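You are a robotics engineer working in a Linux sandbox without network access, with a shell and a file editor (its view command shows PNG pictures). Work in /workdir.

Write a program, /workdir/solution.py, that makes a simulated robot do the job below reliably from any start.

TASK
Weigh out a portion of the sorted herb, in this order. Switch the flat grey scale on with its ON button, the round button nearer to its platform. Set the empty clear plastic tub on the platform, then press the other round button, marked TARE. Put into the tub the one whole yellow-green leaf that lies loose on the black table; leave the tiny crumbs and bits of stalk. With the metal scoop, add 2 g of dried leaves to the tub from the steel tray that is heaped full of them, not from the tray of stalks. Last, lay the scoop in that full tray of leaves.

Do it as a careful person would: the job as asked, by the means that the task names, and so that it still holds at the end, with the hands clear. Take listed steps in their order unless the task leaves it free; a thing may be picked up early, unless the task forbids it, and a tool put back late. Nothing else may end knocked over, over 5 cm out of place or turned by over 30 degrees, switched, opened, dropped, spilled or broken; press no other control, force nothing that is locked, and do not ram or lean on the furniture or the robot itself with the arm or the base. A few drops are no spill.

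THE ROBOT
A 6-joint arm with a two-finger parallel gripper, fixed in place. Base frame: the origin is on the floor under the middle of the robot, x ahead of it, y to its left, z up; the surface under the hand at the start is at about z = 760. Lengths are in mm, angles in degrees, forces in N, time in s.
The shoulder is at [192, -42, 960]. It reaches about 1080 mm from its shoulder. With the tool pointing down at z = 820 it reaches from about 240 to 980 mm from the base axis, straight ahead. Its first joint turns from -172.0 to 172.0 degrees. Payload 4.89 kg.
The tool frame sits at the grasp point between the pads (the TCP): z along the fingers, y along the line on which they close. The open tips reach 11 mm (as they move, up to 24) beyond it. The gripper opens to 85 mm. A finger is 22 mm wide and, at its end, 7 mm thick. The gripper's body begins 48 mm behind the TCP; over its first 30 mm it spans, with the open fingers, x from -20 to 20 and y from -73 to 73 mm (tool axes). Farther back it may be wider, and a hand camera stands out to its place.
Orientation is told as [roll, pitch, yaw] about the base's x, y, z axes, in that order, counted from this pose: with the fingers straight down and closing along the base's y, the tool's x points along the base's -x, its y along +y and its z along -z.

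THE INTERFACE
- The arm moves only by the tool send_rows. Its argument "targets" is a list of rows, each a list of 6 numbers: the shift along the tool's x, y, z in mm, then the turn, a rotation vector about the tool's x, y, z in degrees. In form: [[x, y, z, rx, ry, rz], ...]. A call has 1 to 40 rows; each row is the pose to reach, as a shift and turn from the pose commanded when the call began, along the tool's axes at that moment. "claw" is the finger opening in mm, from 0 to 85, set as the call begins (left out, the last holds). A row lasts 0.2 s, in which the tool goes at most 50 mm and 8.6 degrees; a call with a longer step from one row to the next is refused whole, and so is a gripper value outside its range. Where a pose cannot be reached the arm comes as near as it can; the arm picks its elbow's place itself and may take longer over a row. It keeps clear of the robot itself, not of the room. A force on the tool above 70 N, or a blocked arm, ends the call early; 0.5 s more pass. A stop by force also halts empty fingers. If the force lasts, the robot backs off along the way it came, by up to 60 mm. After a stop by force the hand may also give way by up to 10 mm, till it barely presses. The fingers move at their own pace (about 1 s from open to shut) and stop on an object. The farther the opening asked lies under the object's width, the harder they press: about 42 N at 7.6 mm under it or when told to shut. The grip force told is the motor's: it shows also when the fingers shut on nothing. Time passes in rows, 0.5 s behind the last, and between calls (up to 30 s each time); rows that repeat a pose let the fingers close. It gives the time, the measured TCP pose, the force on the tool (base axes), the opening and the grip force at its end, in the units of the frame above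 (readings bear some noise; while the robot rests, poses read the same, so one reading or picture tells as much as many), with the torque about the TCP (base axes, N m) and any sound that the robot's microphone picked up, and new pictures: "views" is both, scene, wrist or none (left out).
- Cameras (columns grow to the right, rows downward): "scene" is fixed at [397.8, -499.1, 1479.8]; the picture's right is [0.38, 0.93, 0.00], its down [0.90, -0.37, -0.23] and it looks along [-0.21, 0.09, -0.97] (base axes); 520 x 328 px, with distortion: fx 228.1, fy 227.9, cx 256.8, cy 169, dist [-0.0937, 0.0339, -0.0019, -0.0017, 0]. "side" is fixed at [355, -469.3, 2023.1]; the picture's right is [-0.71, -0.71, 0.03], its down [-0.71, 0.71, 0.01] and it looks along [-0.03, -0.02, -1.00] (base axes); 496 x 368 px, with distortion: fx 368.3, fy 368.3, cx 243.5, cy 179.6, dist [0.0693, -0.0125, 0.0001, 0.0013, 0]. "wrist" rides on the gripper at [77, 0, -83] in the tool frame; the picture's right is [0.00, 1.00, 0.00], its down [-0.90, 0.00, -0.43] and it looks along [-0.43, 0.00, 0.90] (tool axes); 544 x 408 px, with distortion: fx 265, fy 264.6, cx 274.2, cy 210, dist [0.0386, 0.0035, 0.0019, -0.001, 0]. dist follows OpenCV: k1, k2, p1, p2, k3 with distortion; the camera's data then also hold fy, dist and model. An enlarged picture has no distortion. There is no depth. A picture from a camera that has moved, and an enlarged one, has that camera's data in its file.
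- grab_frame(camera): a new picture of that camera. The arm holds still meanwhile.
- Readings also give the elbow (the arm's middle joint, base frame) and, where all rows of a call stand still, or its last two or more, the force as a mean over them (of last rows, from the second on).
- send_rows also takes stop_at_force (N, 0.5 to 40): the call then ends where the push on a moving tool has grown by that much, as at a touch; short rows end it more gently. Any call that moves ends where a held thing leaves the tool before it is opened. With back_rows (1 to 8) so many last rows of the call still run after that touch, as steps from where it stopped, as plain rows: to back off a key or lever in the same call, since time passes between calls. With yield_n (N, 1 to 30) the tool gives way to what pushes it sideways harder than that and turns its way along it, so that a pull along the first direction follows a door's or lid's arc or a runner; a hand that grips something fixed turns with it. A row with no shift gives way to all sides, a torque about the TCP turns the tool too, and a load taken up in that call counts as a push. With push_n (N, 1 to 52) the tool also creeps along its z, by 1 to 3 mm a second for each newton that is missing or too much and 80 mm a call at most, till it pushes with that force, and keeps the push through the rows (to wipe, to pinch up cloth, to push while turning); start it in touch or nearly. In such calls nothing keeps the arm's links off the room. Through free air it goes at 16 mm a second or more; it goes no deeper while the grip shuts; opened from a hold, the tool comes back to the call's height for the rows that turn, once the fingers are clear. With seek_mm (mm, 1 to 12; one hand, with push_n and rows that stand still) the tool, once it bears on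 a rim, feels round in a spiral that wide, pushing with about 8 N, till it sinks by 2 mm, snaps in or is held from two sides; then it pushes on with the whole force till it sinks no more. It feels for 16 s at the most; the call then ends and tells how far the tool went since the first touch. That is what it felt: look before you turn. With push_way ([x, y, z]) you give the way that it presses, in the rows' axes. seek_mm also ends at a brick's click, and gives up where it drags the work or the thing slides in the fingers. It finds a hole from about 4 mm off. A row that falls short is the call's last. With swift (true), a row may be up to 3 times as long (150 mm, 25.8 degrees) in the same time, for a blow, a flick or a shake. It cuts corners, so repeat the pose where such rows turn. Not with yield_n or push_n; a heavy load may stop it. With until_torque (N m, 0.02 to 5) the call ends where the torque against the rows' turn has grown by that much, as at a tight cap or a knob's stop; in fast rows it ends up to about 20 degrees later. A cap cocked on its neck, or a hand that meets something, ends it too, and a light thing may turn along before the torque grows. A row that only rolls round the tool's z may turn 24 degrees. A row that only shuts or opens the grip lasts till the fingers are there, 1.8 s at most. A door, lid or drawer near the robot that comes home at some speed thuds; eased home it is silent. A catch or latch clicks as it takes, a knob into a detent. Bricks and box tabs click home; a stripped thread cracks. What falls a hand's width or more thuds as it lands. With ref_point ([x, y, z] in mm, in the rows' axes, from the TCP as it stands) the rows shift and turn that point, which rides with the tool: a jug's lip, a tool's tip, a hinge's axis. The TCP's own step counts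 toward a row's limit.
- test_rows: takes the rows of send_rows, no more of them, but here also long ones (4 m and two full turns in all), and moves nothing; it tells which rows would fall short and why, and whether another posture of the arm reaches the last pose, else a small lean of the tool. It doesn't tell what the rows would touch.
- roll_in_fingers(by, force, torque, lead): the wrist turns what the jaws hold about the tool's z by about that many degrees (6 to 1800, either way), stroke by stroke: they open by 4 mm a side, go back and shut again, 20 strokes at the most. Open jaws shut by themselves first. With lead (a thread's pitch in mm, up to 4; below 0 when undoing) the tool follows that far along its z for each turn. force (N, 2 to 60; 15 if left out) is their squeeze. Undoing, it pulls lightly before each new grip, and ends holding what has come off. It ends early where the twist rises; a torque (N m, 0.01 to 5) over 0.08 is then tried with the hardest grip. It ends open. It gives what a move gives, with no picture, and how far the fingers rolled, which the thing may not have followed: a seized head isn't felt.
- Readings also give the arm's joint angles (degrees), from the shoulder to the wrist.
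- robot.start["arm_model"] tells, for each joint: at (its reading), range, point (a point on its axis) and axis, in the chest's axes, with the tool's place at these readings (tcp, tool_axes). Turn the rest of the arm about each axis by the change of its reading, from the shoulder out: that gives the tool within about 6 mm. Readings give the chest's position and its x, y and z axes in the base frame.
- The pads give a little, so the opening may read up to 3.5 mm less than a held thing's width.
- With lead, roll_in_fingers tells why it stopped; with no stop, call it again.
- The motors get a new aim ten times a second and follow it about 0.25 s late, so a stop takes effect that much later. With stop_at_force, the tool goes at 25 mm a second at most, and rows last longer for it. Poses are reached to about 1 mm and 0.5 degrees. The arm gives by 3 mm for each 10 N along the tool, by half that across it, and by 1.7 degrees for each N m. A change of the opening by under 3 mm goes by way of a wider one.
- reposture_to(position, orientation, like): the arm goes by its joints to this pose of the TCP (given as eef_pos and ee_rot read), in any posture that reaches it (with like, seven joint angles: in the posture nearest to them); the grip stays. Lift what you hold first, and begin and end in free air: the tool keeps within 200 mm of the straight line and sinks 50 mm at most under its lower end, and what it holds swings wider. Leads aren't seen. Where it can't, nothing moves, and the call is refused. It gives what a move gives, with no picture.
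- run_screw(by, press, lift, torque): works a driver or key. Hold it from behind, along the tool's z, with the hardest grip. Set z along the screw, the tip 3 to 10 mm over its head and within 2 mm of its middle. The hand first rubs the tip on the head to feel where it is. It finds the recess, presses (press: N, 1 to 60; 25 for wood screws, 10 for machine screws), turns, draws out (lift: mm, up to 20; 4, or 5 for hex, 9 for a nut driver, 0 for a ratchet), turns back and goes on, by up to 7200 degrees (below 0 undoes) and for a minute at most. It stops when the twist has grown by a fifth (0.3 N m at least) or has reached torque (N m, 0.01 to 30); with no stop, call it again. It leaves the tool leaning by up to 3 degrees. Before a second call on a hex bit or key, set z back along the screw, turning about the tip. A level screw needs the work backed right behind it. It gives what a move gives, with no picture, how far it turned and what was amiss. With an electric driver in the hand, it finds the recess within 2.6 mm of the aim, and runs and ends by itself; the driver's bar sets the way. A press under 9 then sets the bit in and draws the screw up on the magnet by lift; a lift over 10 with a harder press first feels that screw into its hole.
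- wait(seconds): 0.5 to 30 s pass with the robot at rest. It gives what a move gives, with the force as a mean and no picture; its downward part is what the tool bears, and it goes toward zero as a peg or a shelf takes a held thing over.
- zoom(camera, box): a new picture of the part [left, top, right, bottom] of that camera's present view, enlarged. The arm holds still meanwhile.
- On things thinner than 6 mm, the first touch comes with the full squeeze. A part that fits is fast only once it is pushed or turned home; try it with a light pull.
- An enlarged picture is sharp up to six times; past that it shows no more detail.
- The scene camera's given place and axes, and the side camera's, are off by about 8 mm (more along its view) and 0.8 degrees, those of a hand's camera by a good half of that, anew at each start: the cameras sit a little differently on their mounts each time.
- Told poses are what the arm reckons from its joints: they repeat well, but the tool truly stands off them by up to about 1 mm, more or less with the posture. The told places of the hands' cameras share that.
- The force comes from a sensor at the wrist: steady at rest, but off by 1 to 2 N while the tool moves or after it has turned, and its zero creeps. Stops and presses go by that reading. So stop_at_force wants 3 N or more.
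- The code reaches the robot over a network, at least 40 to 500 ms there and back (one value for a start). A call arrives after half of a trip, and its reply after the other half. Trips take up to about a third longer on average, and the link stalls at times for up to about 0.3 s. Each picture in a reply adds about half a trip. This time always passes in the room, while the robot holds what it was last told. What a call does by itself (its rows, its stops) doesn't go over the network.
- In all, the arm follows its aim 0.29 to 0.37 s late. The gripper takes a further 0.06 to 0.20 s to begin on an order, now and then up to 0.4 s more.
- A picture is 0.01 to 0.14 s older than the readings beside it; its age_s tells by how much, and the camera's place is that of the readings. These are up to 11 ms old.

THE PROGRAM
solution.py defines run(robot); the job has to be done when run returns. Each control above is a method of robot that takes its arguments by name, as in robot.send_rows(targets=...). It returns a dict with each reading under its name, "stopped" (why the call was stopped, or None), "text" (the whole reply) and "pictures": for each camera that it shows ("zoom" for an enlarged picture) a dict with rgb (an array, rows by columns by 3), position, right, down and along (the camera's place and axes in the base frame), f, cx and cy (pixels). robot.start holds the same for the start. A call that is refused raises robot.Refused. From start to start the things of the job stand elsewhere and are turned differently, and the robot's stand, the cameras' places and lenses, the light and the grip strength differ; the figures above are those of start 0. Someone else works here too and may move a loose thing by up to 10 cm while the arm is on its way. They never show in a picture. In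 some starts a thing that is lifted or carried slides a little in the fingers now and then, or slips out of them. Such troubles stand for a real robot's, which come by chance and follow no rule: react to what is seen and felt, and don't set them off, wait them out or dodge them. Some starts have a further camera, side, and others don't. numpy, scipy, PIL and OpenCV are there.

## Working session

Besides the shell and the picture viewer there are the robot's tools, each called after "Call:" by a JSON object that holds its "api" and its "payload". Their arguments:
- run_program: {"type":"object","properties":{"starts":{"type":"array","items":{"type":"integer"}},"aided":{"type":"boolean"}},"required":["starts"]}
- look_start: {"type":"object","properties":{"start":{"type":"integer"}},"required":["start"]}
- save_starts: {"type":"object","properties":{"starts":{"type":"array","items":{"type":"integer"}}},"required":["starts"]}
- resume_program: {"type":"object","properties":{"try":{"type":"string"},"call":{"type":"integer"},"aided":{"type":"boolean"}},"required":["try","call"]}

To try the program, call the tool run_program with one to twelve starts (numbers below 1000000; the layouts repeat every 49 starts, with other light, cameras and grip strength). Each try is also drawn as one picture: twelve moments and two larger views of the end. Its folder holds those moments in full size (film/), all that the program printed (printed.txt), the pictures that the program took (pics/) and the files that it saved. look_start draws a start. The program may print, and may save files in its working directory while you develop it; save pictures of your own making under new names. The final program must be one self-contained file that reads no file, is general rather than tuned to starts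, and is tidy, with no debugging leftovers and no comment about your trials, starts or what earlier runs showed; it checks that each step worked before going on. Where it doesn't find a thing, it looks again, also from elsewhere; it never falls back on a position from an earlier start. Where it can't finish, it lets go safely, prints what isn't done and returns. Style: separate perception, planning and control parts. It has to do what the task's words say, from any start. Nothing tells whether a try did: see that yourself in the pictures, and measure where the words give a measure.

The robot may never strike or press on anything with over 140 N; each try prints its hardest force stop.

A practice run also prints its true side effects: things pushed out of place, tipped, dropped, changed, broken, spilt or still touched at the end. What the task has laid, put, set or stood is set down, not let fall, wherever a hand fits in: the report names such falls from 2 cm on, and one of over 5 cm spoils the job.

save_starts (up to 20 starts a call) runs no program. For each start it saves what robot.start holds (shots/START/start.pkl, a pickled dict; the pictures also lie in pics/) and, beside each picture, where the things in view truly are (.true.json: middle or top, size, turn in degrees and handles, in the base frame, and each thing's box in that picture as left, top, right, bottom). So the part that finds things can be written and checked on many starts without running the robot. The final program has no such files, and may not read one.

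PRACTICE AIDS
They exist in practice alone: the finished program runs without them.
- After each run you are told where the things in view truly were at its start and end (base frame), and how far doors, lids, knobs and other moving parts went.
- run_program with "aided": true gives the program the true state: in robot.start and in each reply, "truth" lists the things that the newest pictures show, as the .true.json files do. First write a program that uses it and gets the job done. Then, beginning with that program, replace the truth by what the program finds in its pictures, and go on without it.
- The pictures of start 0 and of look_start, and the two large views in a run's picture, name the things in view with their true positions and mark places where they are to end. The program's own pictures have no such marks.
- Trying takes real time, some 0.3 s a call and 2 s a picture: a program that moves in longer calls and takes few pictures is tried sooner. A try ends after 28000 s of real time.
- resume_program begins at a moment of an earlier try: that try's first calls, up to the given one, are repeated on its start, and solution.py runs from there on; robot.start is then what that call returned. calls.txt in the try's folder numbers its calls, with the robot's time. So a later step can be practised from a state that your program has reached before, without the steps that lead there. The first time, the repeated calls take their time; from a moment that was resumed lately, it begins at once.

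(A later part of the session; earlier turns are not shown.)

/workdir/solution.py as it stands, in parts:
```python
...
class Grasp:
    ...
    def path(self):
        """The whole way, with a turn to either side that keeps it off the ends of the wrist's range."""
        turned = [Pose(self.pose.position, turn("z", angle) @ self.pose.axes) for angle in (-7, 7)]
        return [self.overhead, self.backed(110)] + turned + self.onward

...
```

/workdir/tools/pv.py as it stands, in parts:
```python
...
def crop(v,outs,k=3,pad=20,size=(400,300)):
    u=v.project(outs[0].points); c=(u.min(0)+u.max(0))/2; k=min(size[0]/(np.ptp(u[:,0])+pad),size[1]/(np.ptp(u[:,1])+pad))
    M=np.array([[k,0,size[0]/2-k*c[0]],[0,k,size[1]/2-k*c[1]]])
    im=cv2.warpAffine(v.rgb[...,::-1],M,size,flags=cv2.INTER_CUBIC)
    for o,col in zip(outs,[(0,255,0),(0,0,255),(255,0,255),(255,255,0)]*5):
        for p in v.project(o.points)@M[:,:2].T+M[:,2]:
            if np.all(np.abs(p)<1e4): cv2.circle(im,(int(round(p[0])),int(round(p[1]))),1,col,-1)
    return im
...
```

View /tmp/ends0.png

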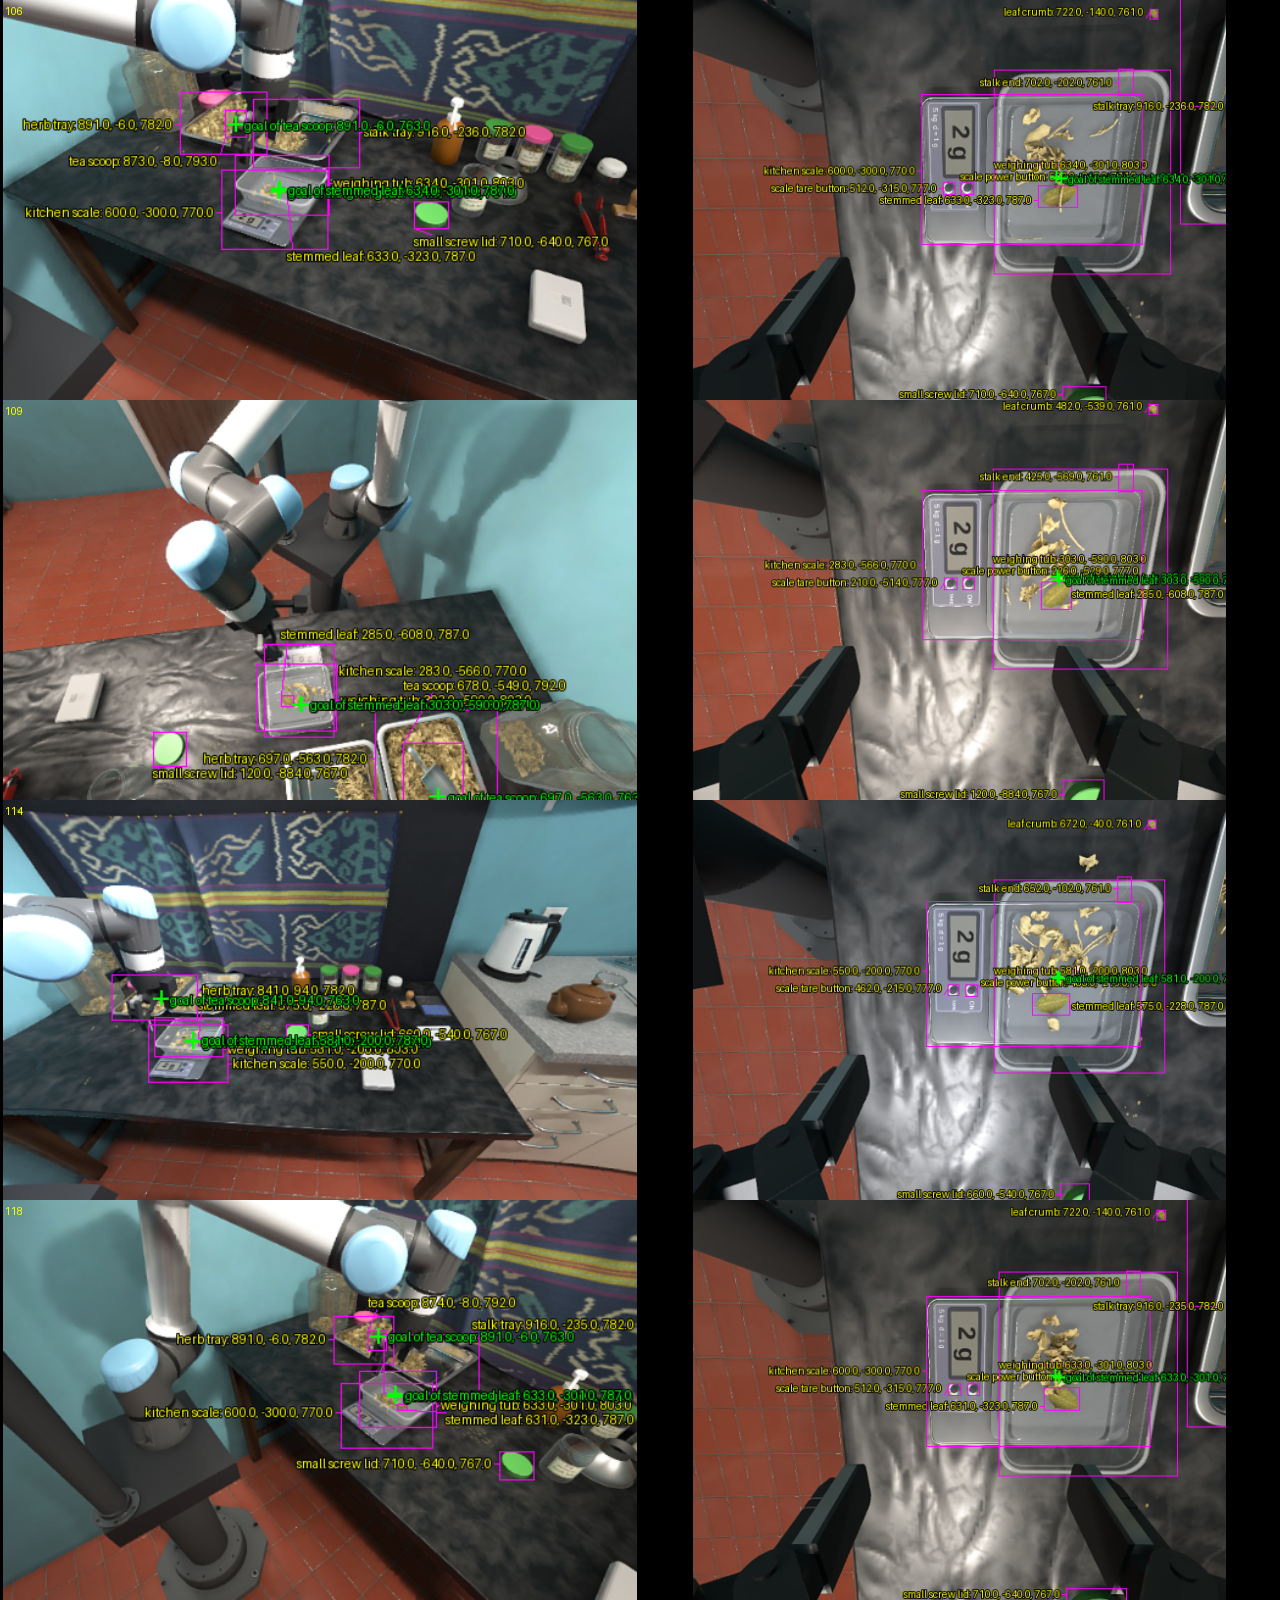

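View /tmp/ends1.png

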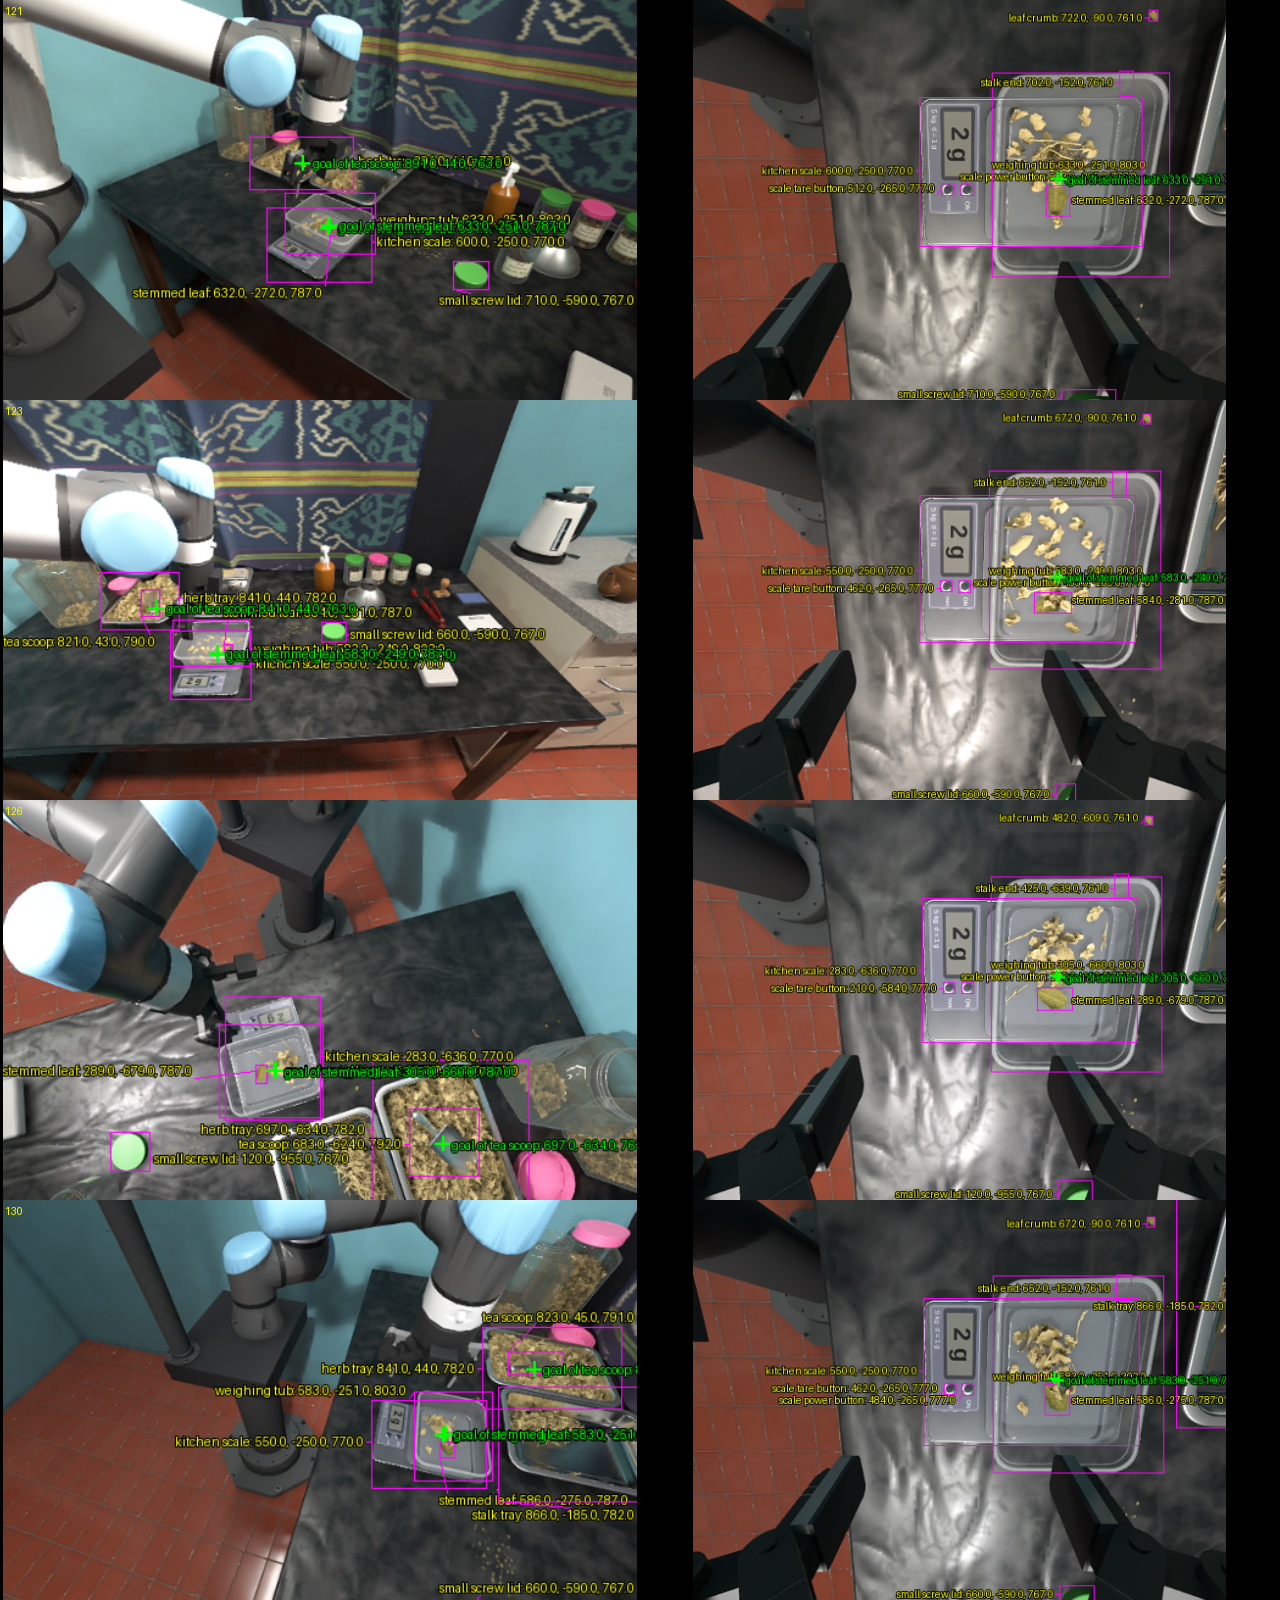

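View /tmp/wr0.png

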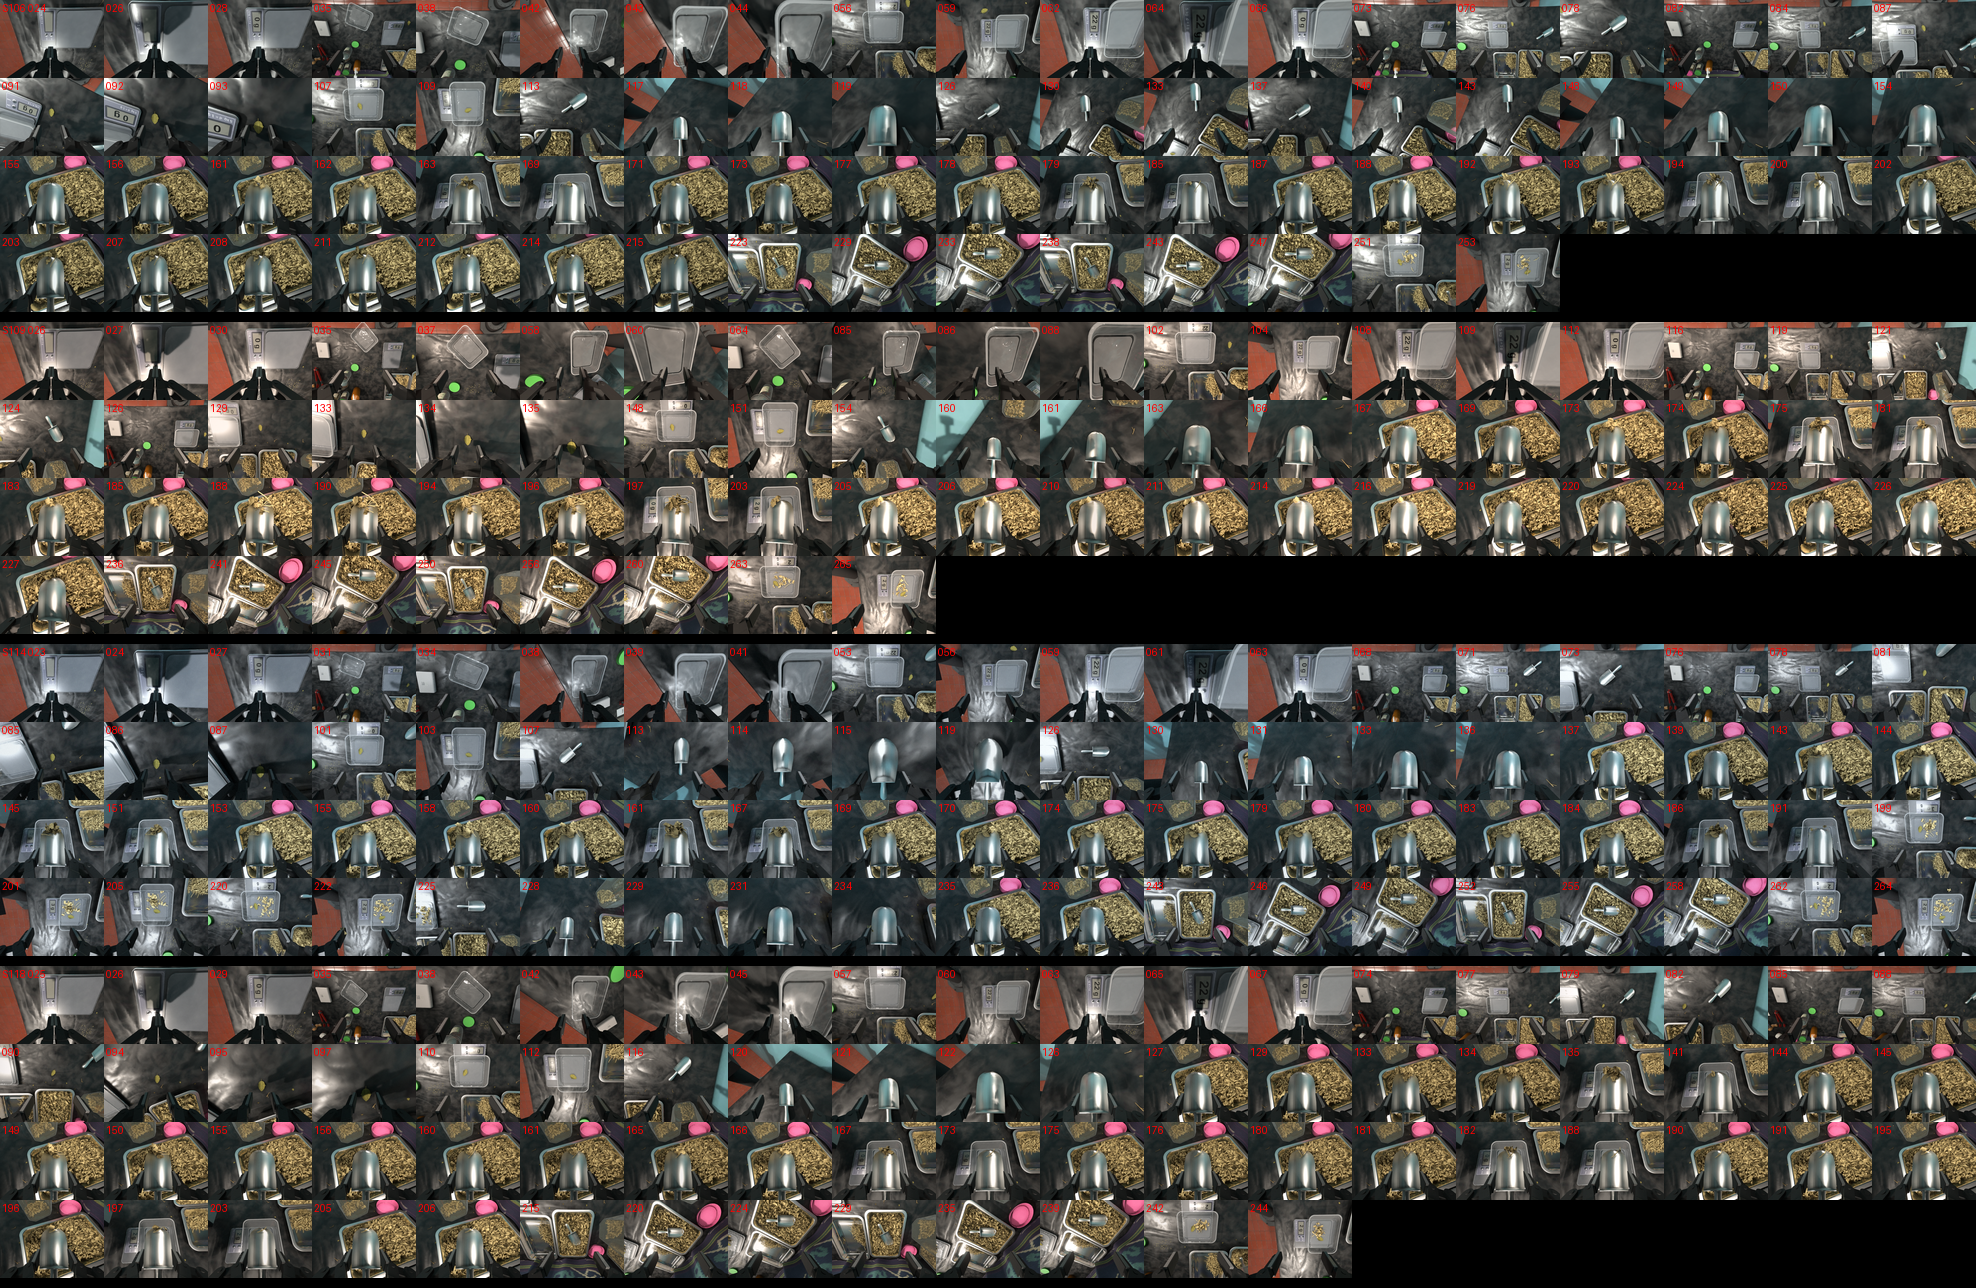

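View /tmp/wr1.png

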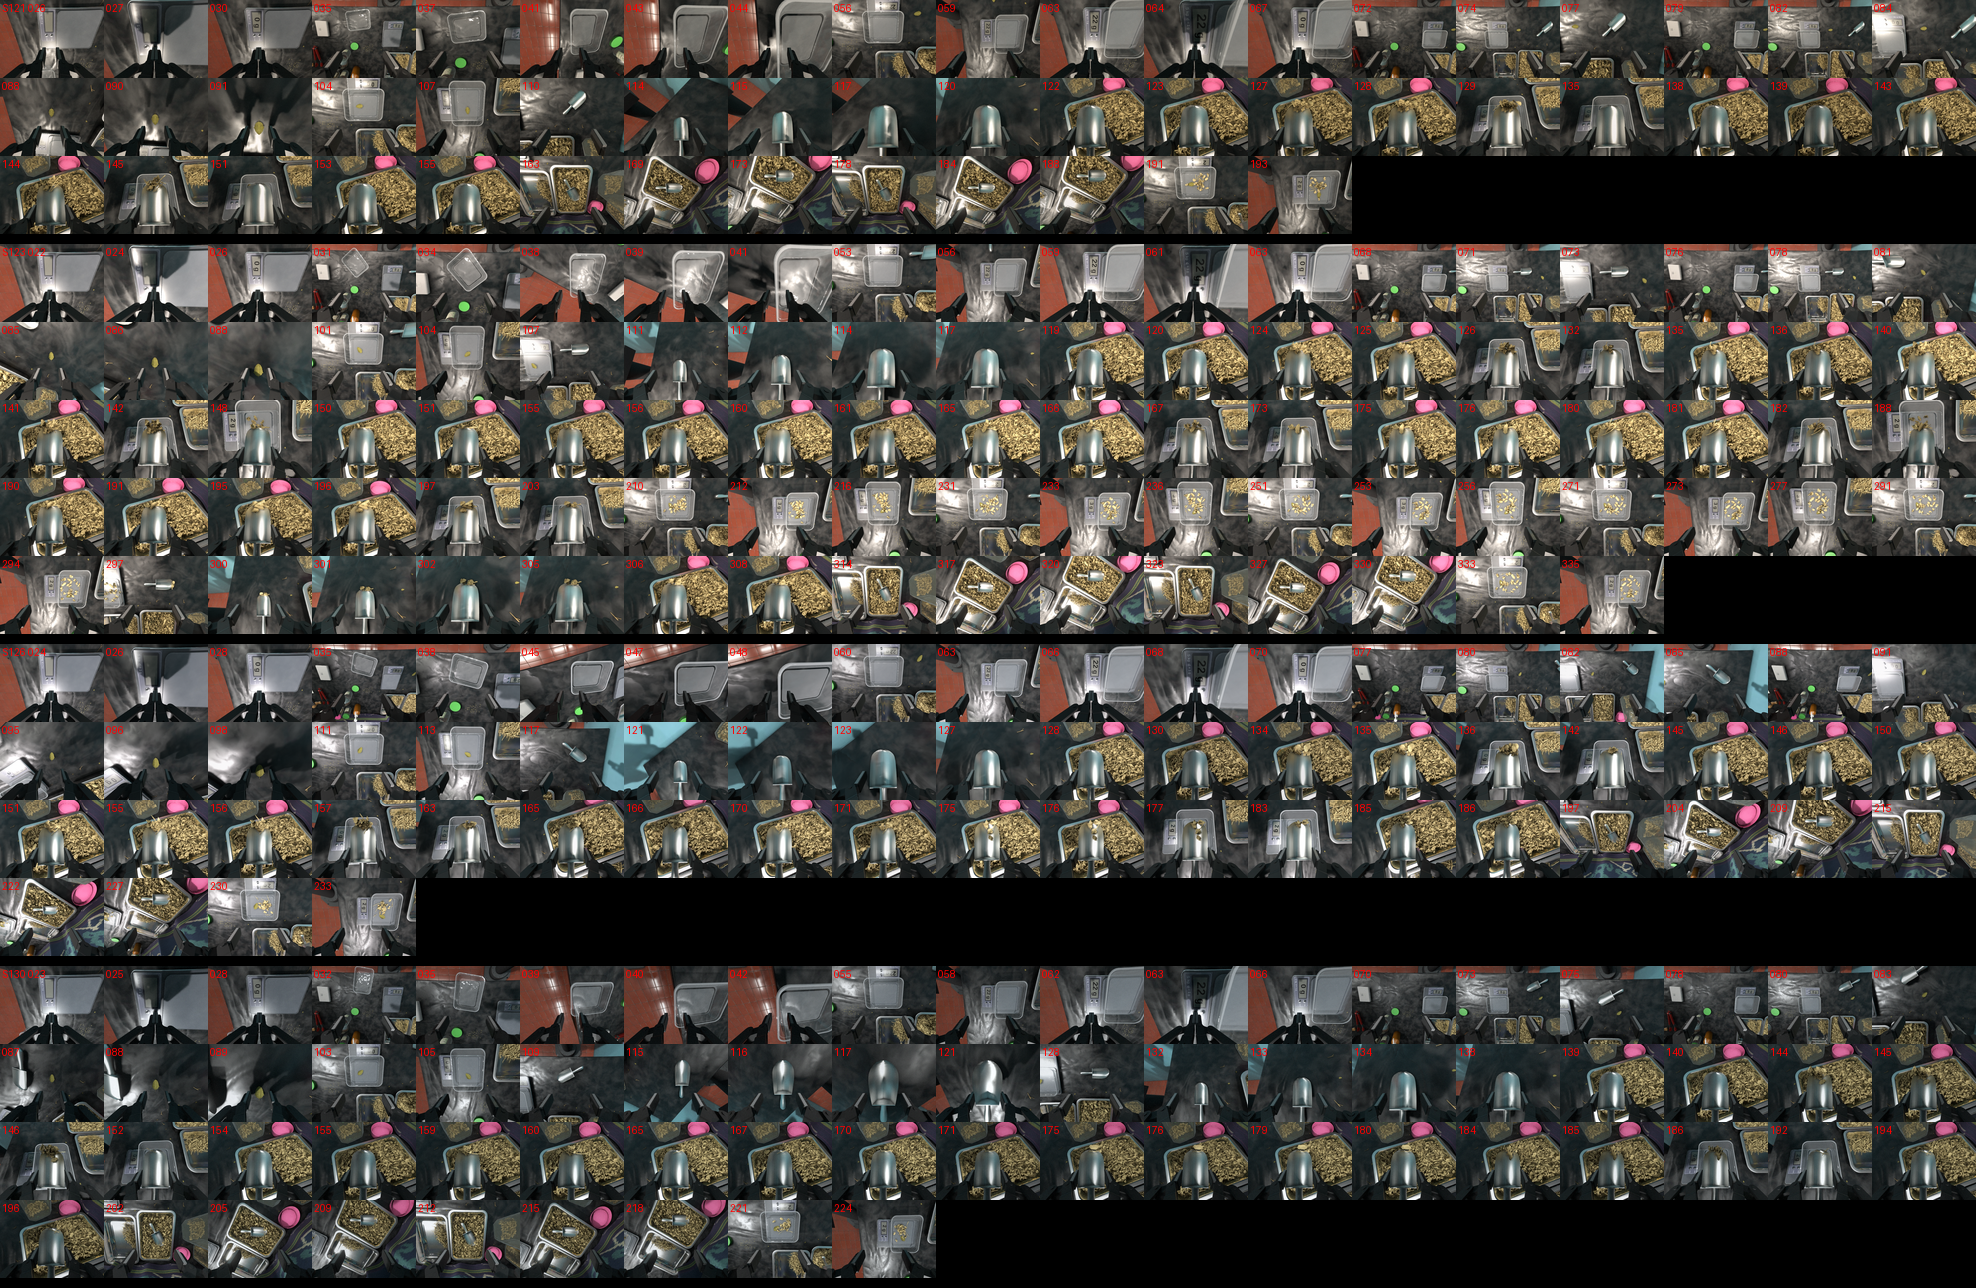

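```bash
cd /workdir && cat > /tmp/e2.py <<'E'
from PIL import Image, ImageDraw
import glob,os
S=[36,37,38,39,40,41,44,45]
im=Image.new('RGB',(1920,1200))
for i,s in enumerate(S):
    f=Image.open(f'runs/054_start{s}/film.png').convert('RGB')
    c=f.crop((0,f.height-400,1280,f.height)).resize((960,300),Image.LANCZOS); ImageDraw.Draw(c).text((5,5),str(s),fill='yellow')
    im.paste(c,(960*(i%2),300*(i//2)))
im.save('/tmp/ends054.png')
rows=[(s,sorted(glob.glob(f'runs/059_start{s}/pics/*_wrist.png'))[8:]) for s in (83,91)]
W,H,C=124,93,16
n=sum((len(fs)+C-1)//C for _,fs in rows)
im=Image.new('RGB',(W*C,H*n+20)); y=0
for s,fs in rows:
    for i,f in enumerate(fs):
        g=Image.open(f).convert('RGB').resize((W,H),Image.LANCZOS)
        ImageDraw.Draw(g).text((2,2),(f'S{s} ' if i==0 else '')+os.path.basename(f)[:3],fill='red')
        im.paste(g,(W*(i%C),y+H*(i//C)))
    y+=H*((len(fs)+C-1)//C)+10
im.save('/tmp/wr2.png')
E
python3 /tmp/e2.py; cmp solution.py runs/061_start130/solution.py && echo "solution.py is the tested file"
```

```text
solution.py is the tested file
```

View /tmp/ends054.png

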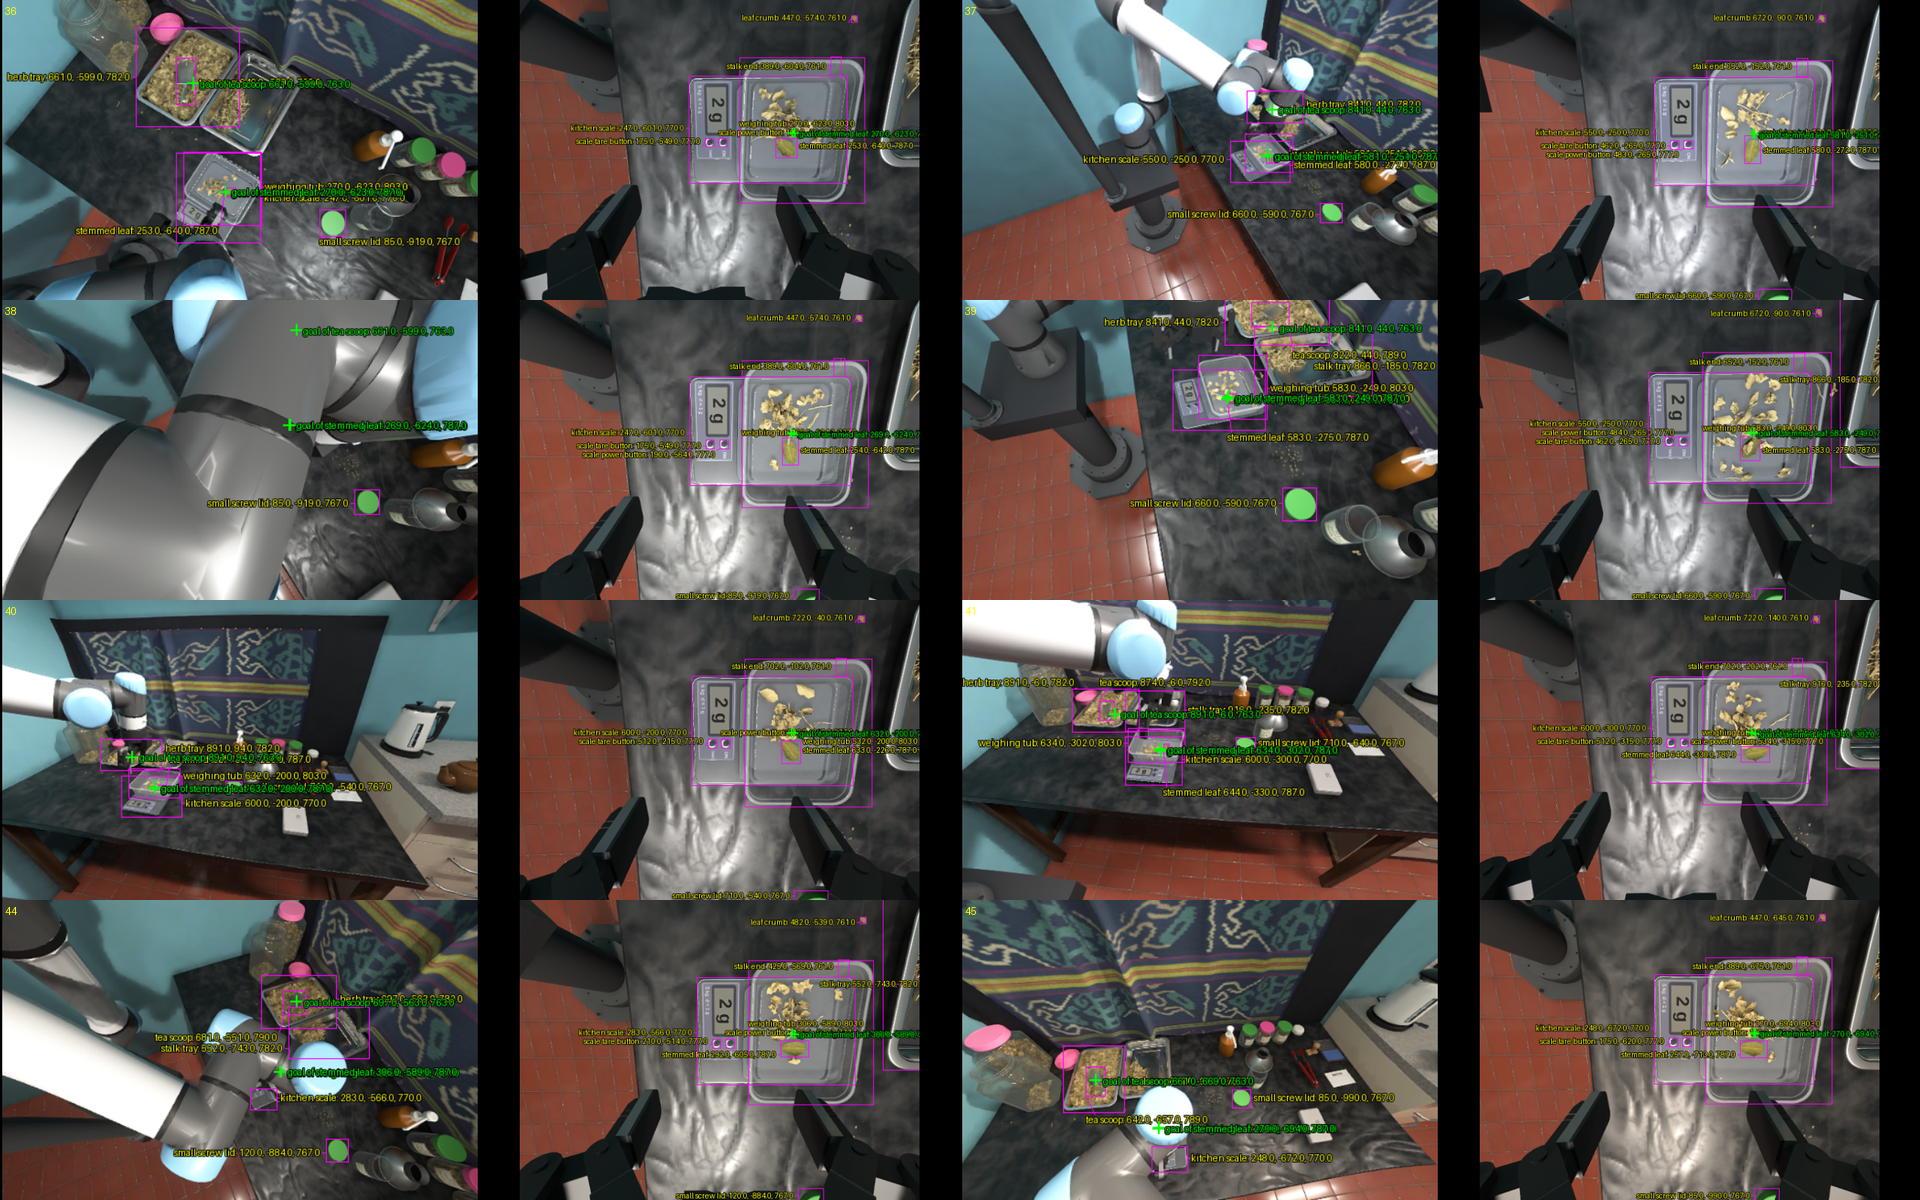

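View /tmp/wr2.png

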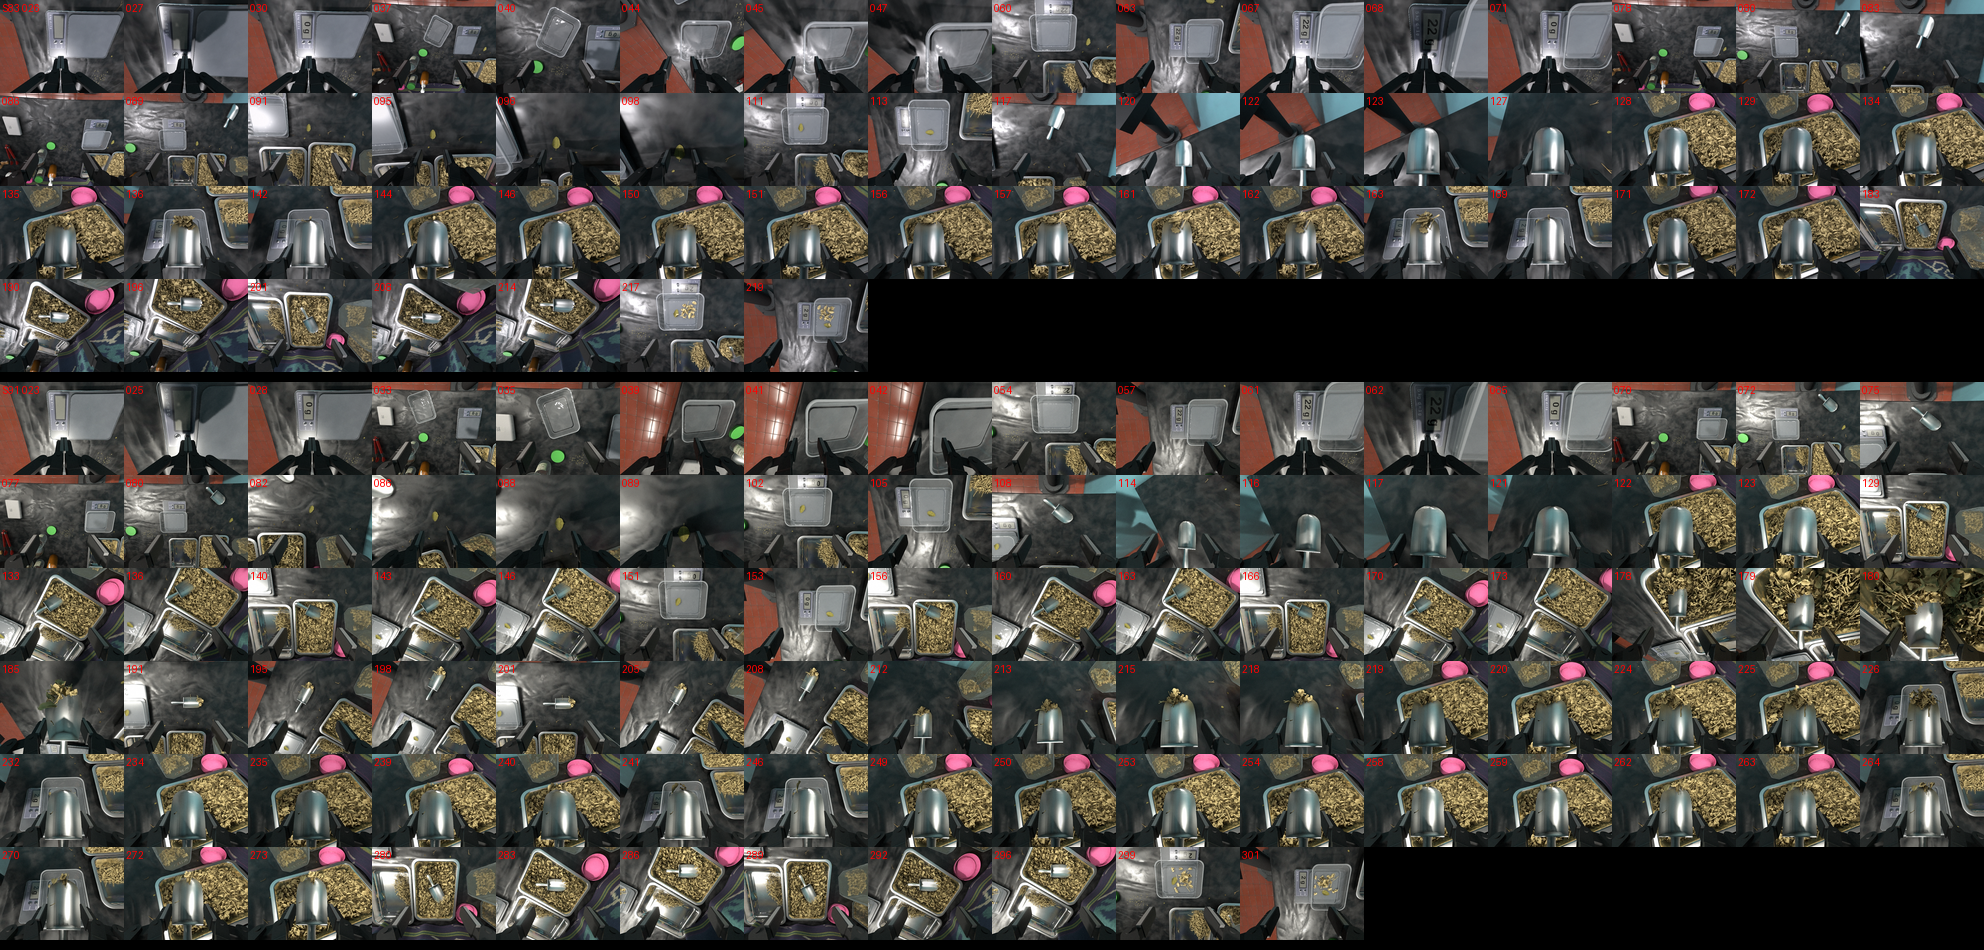

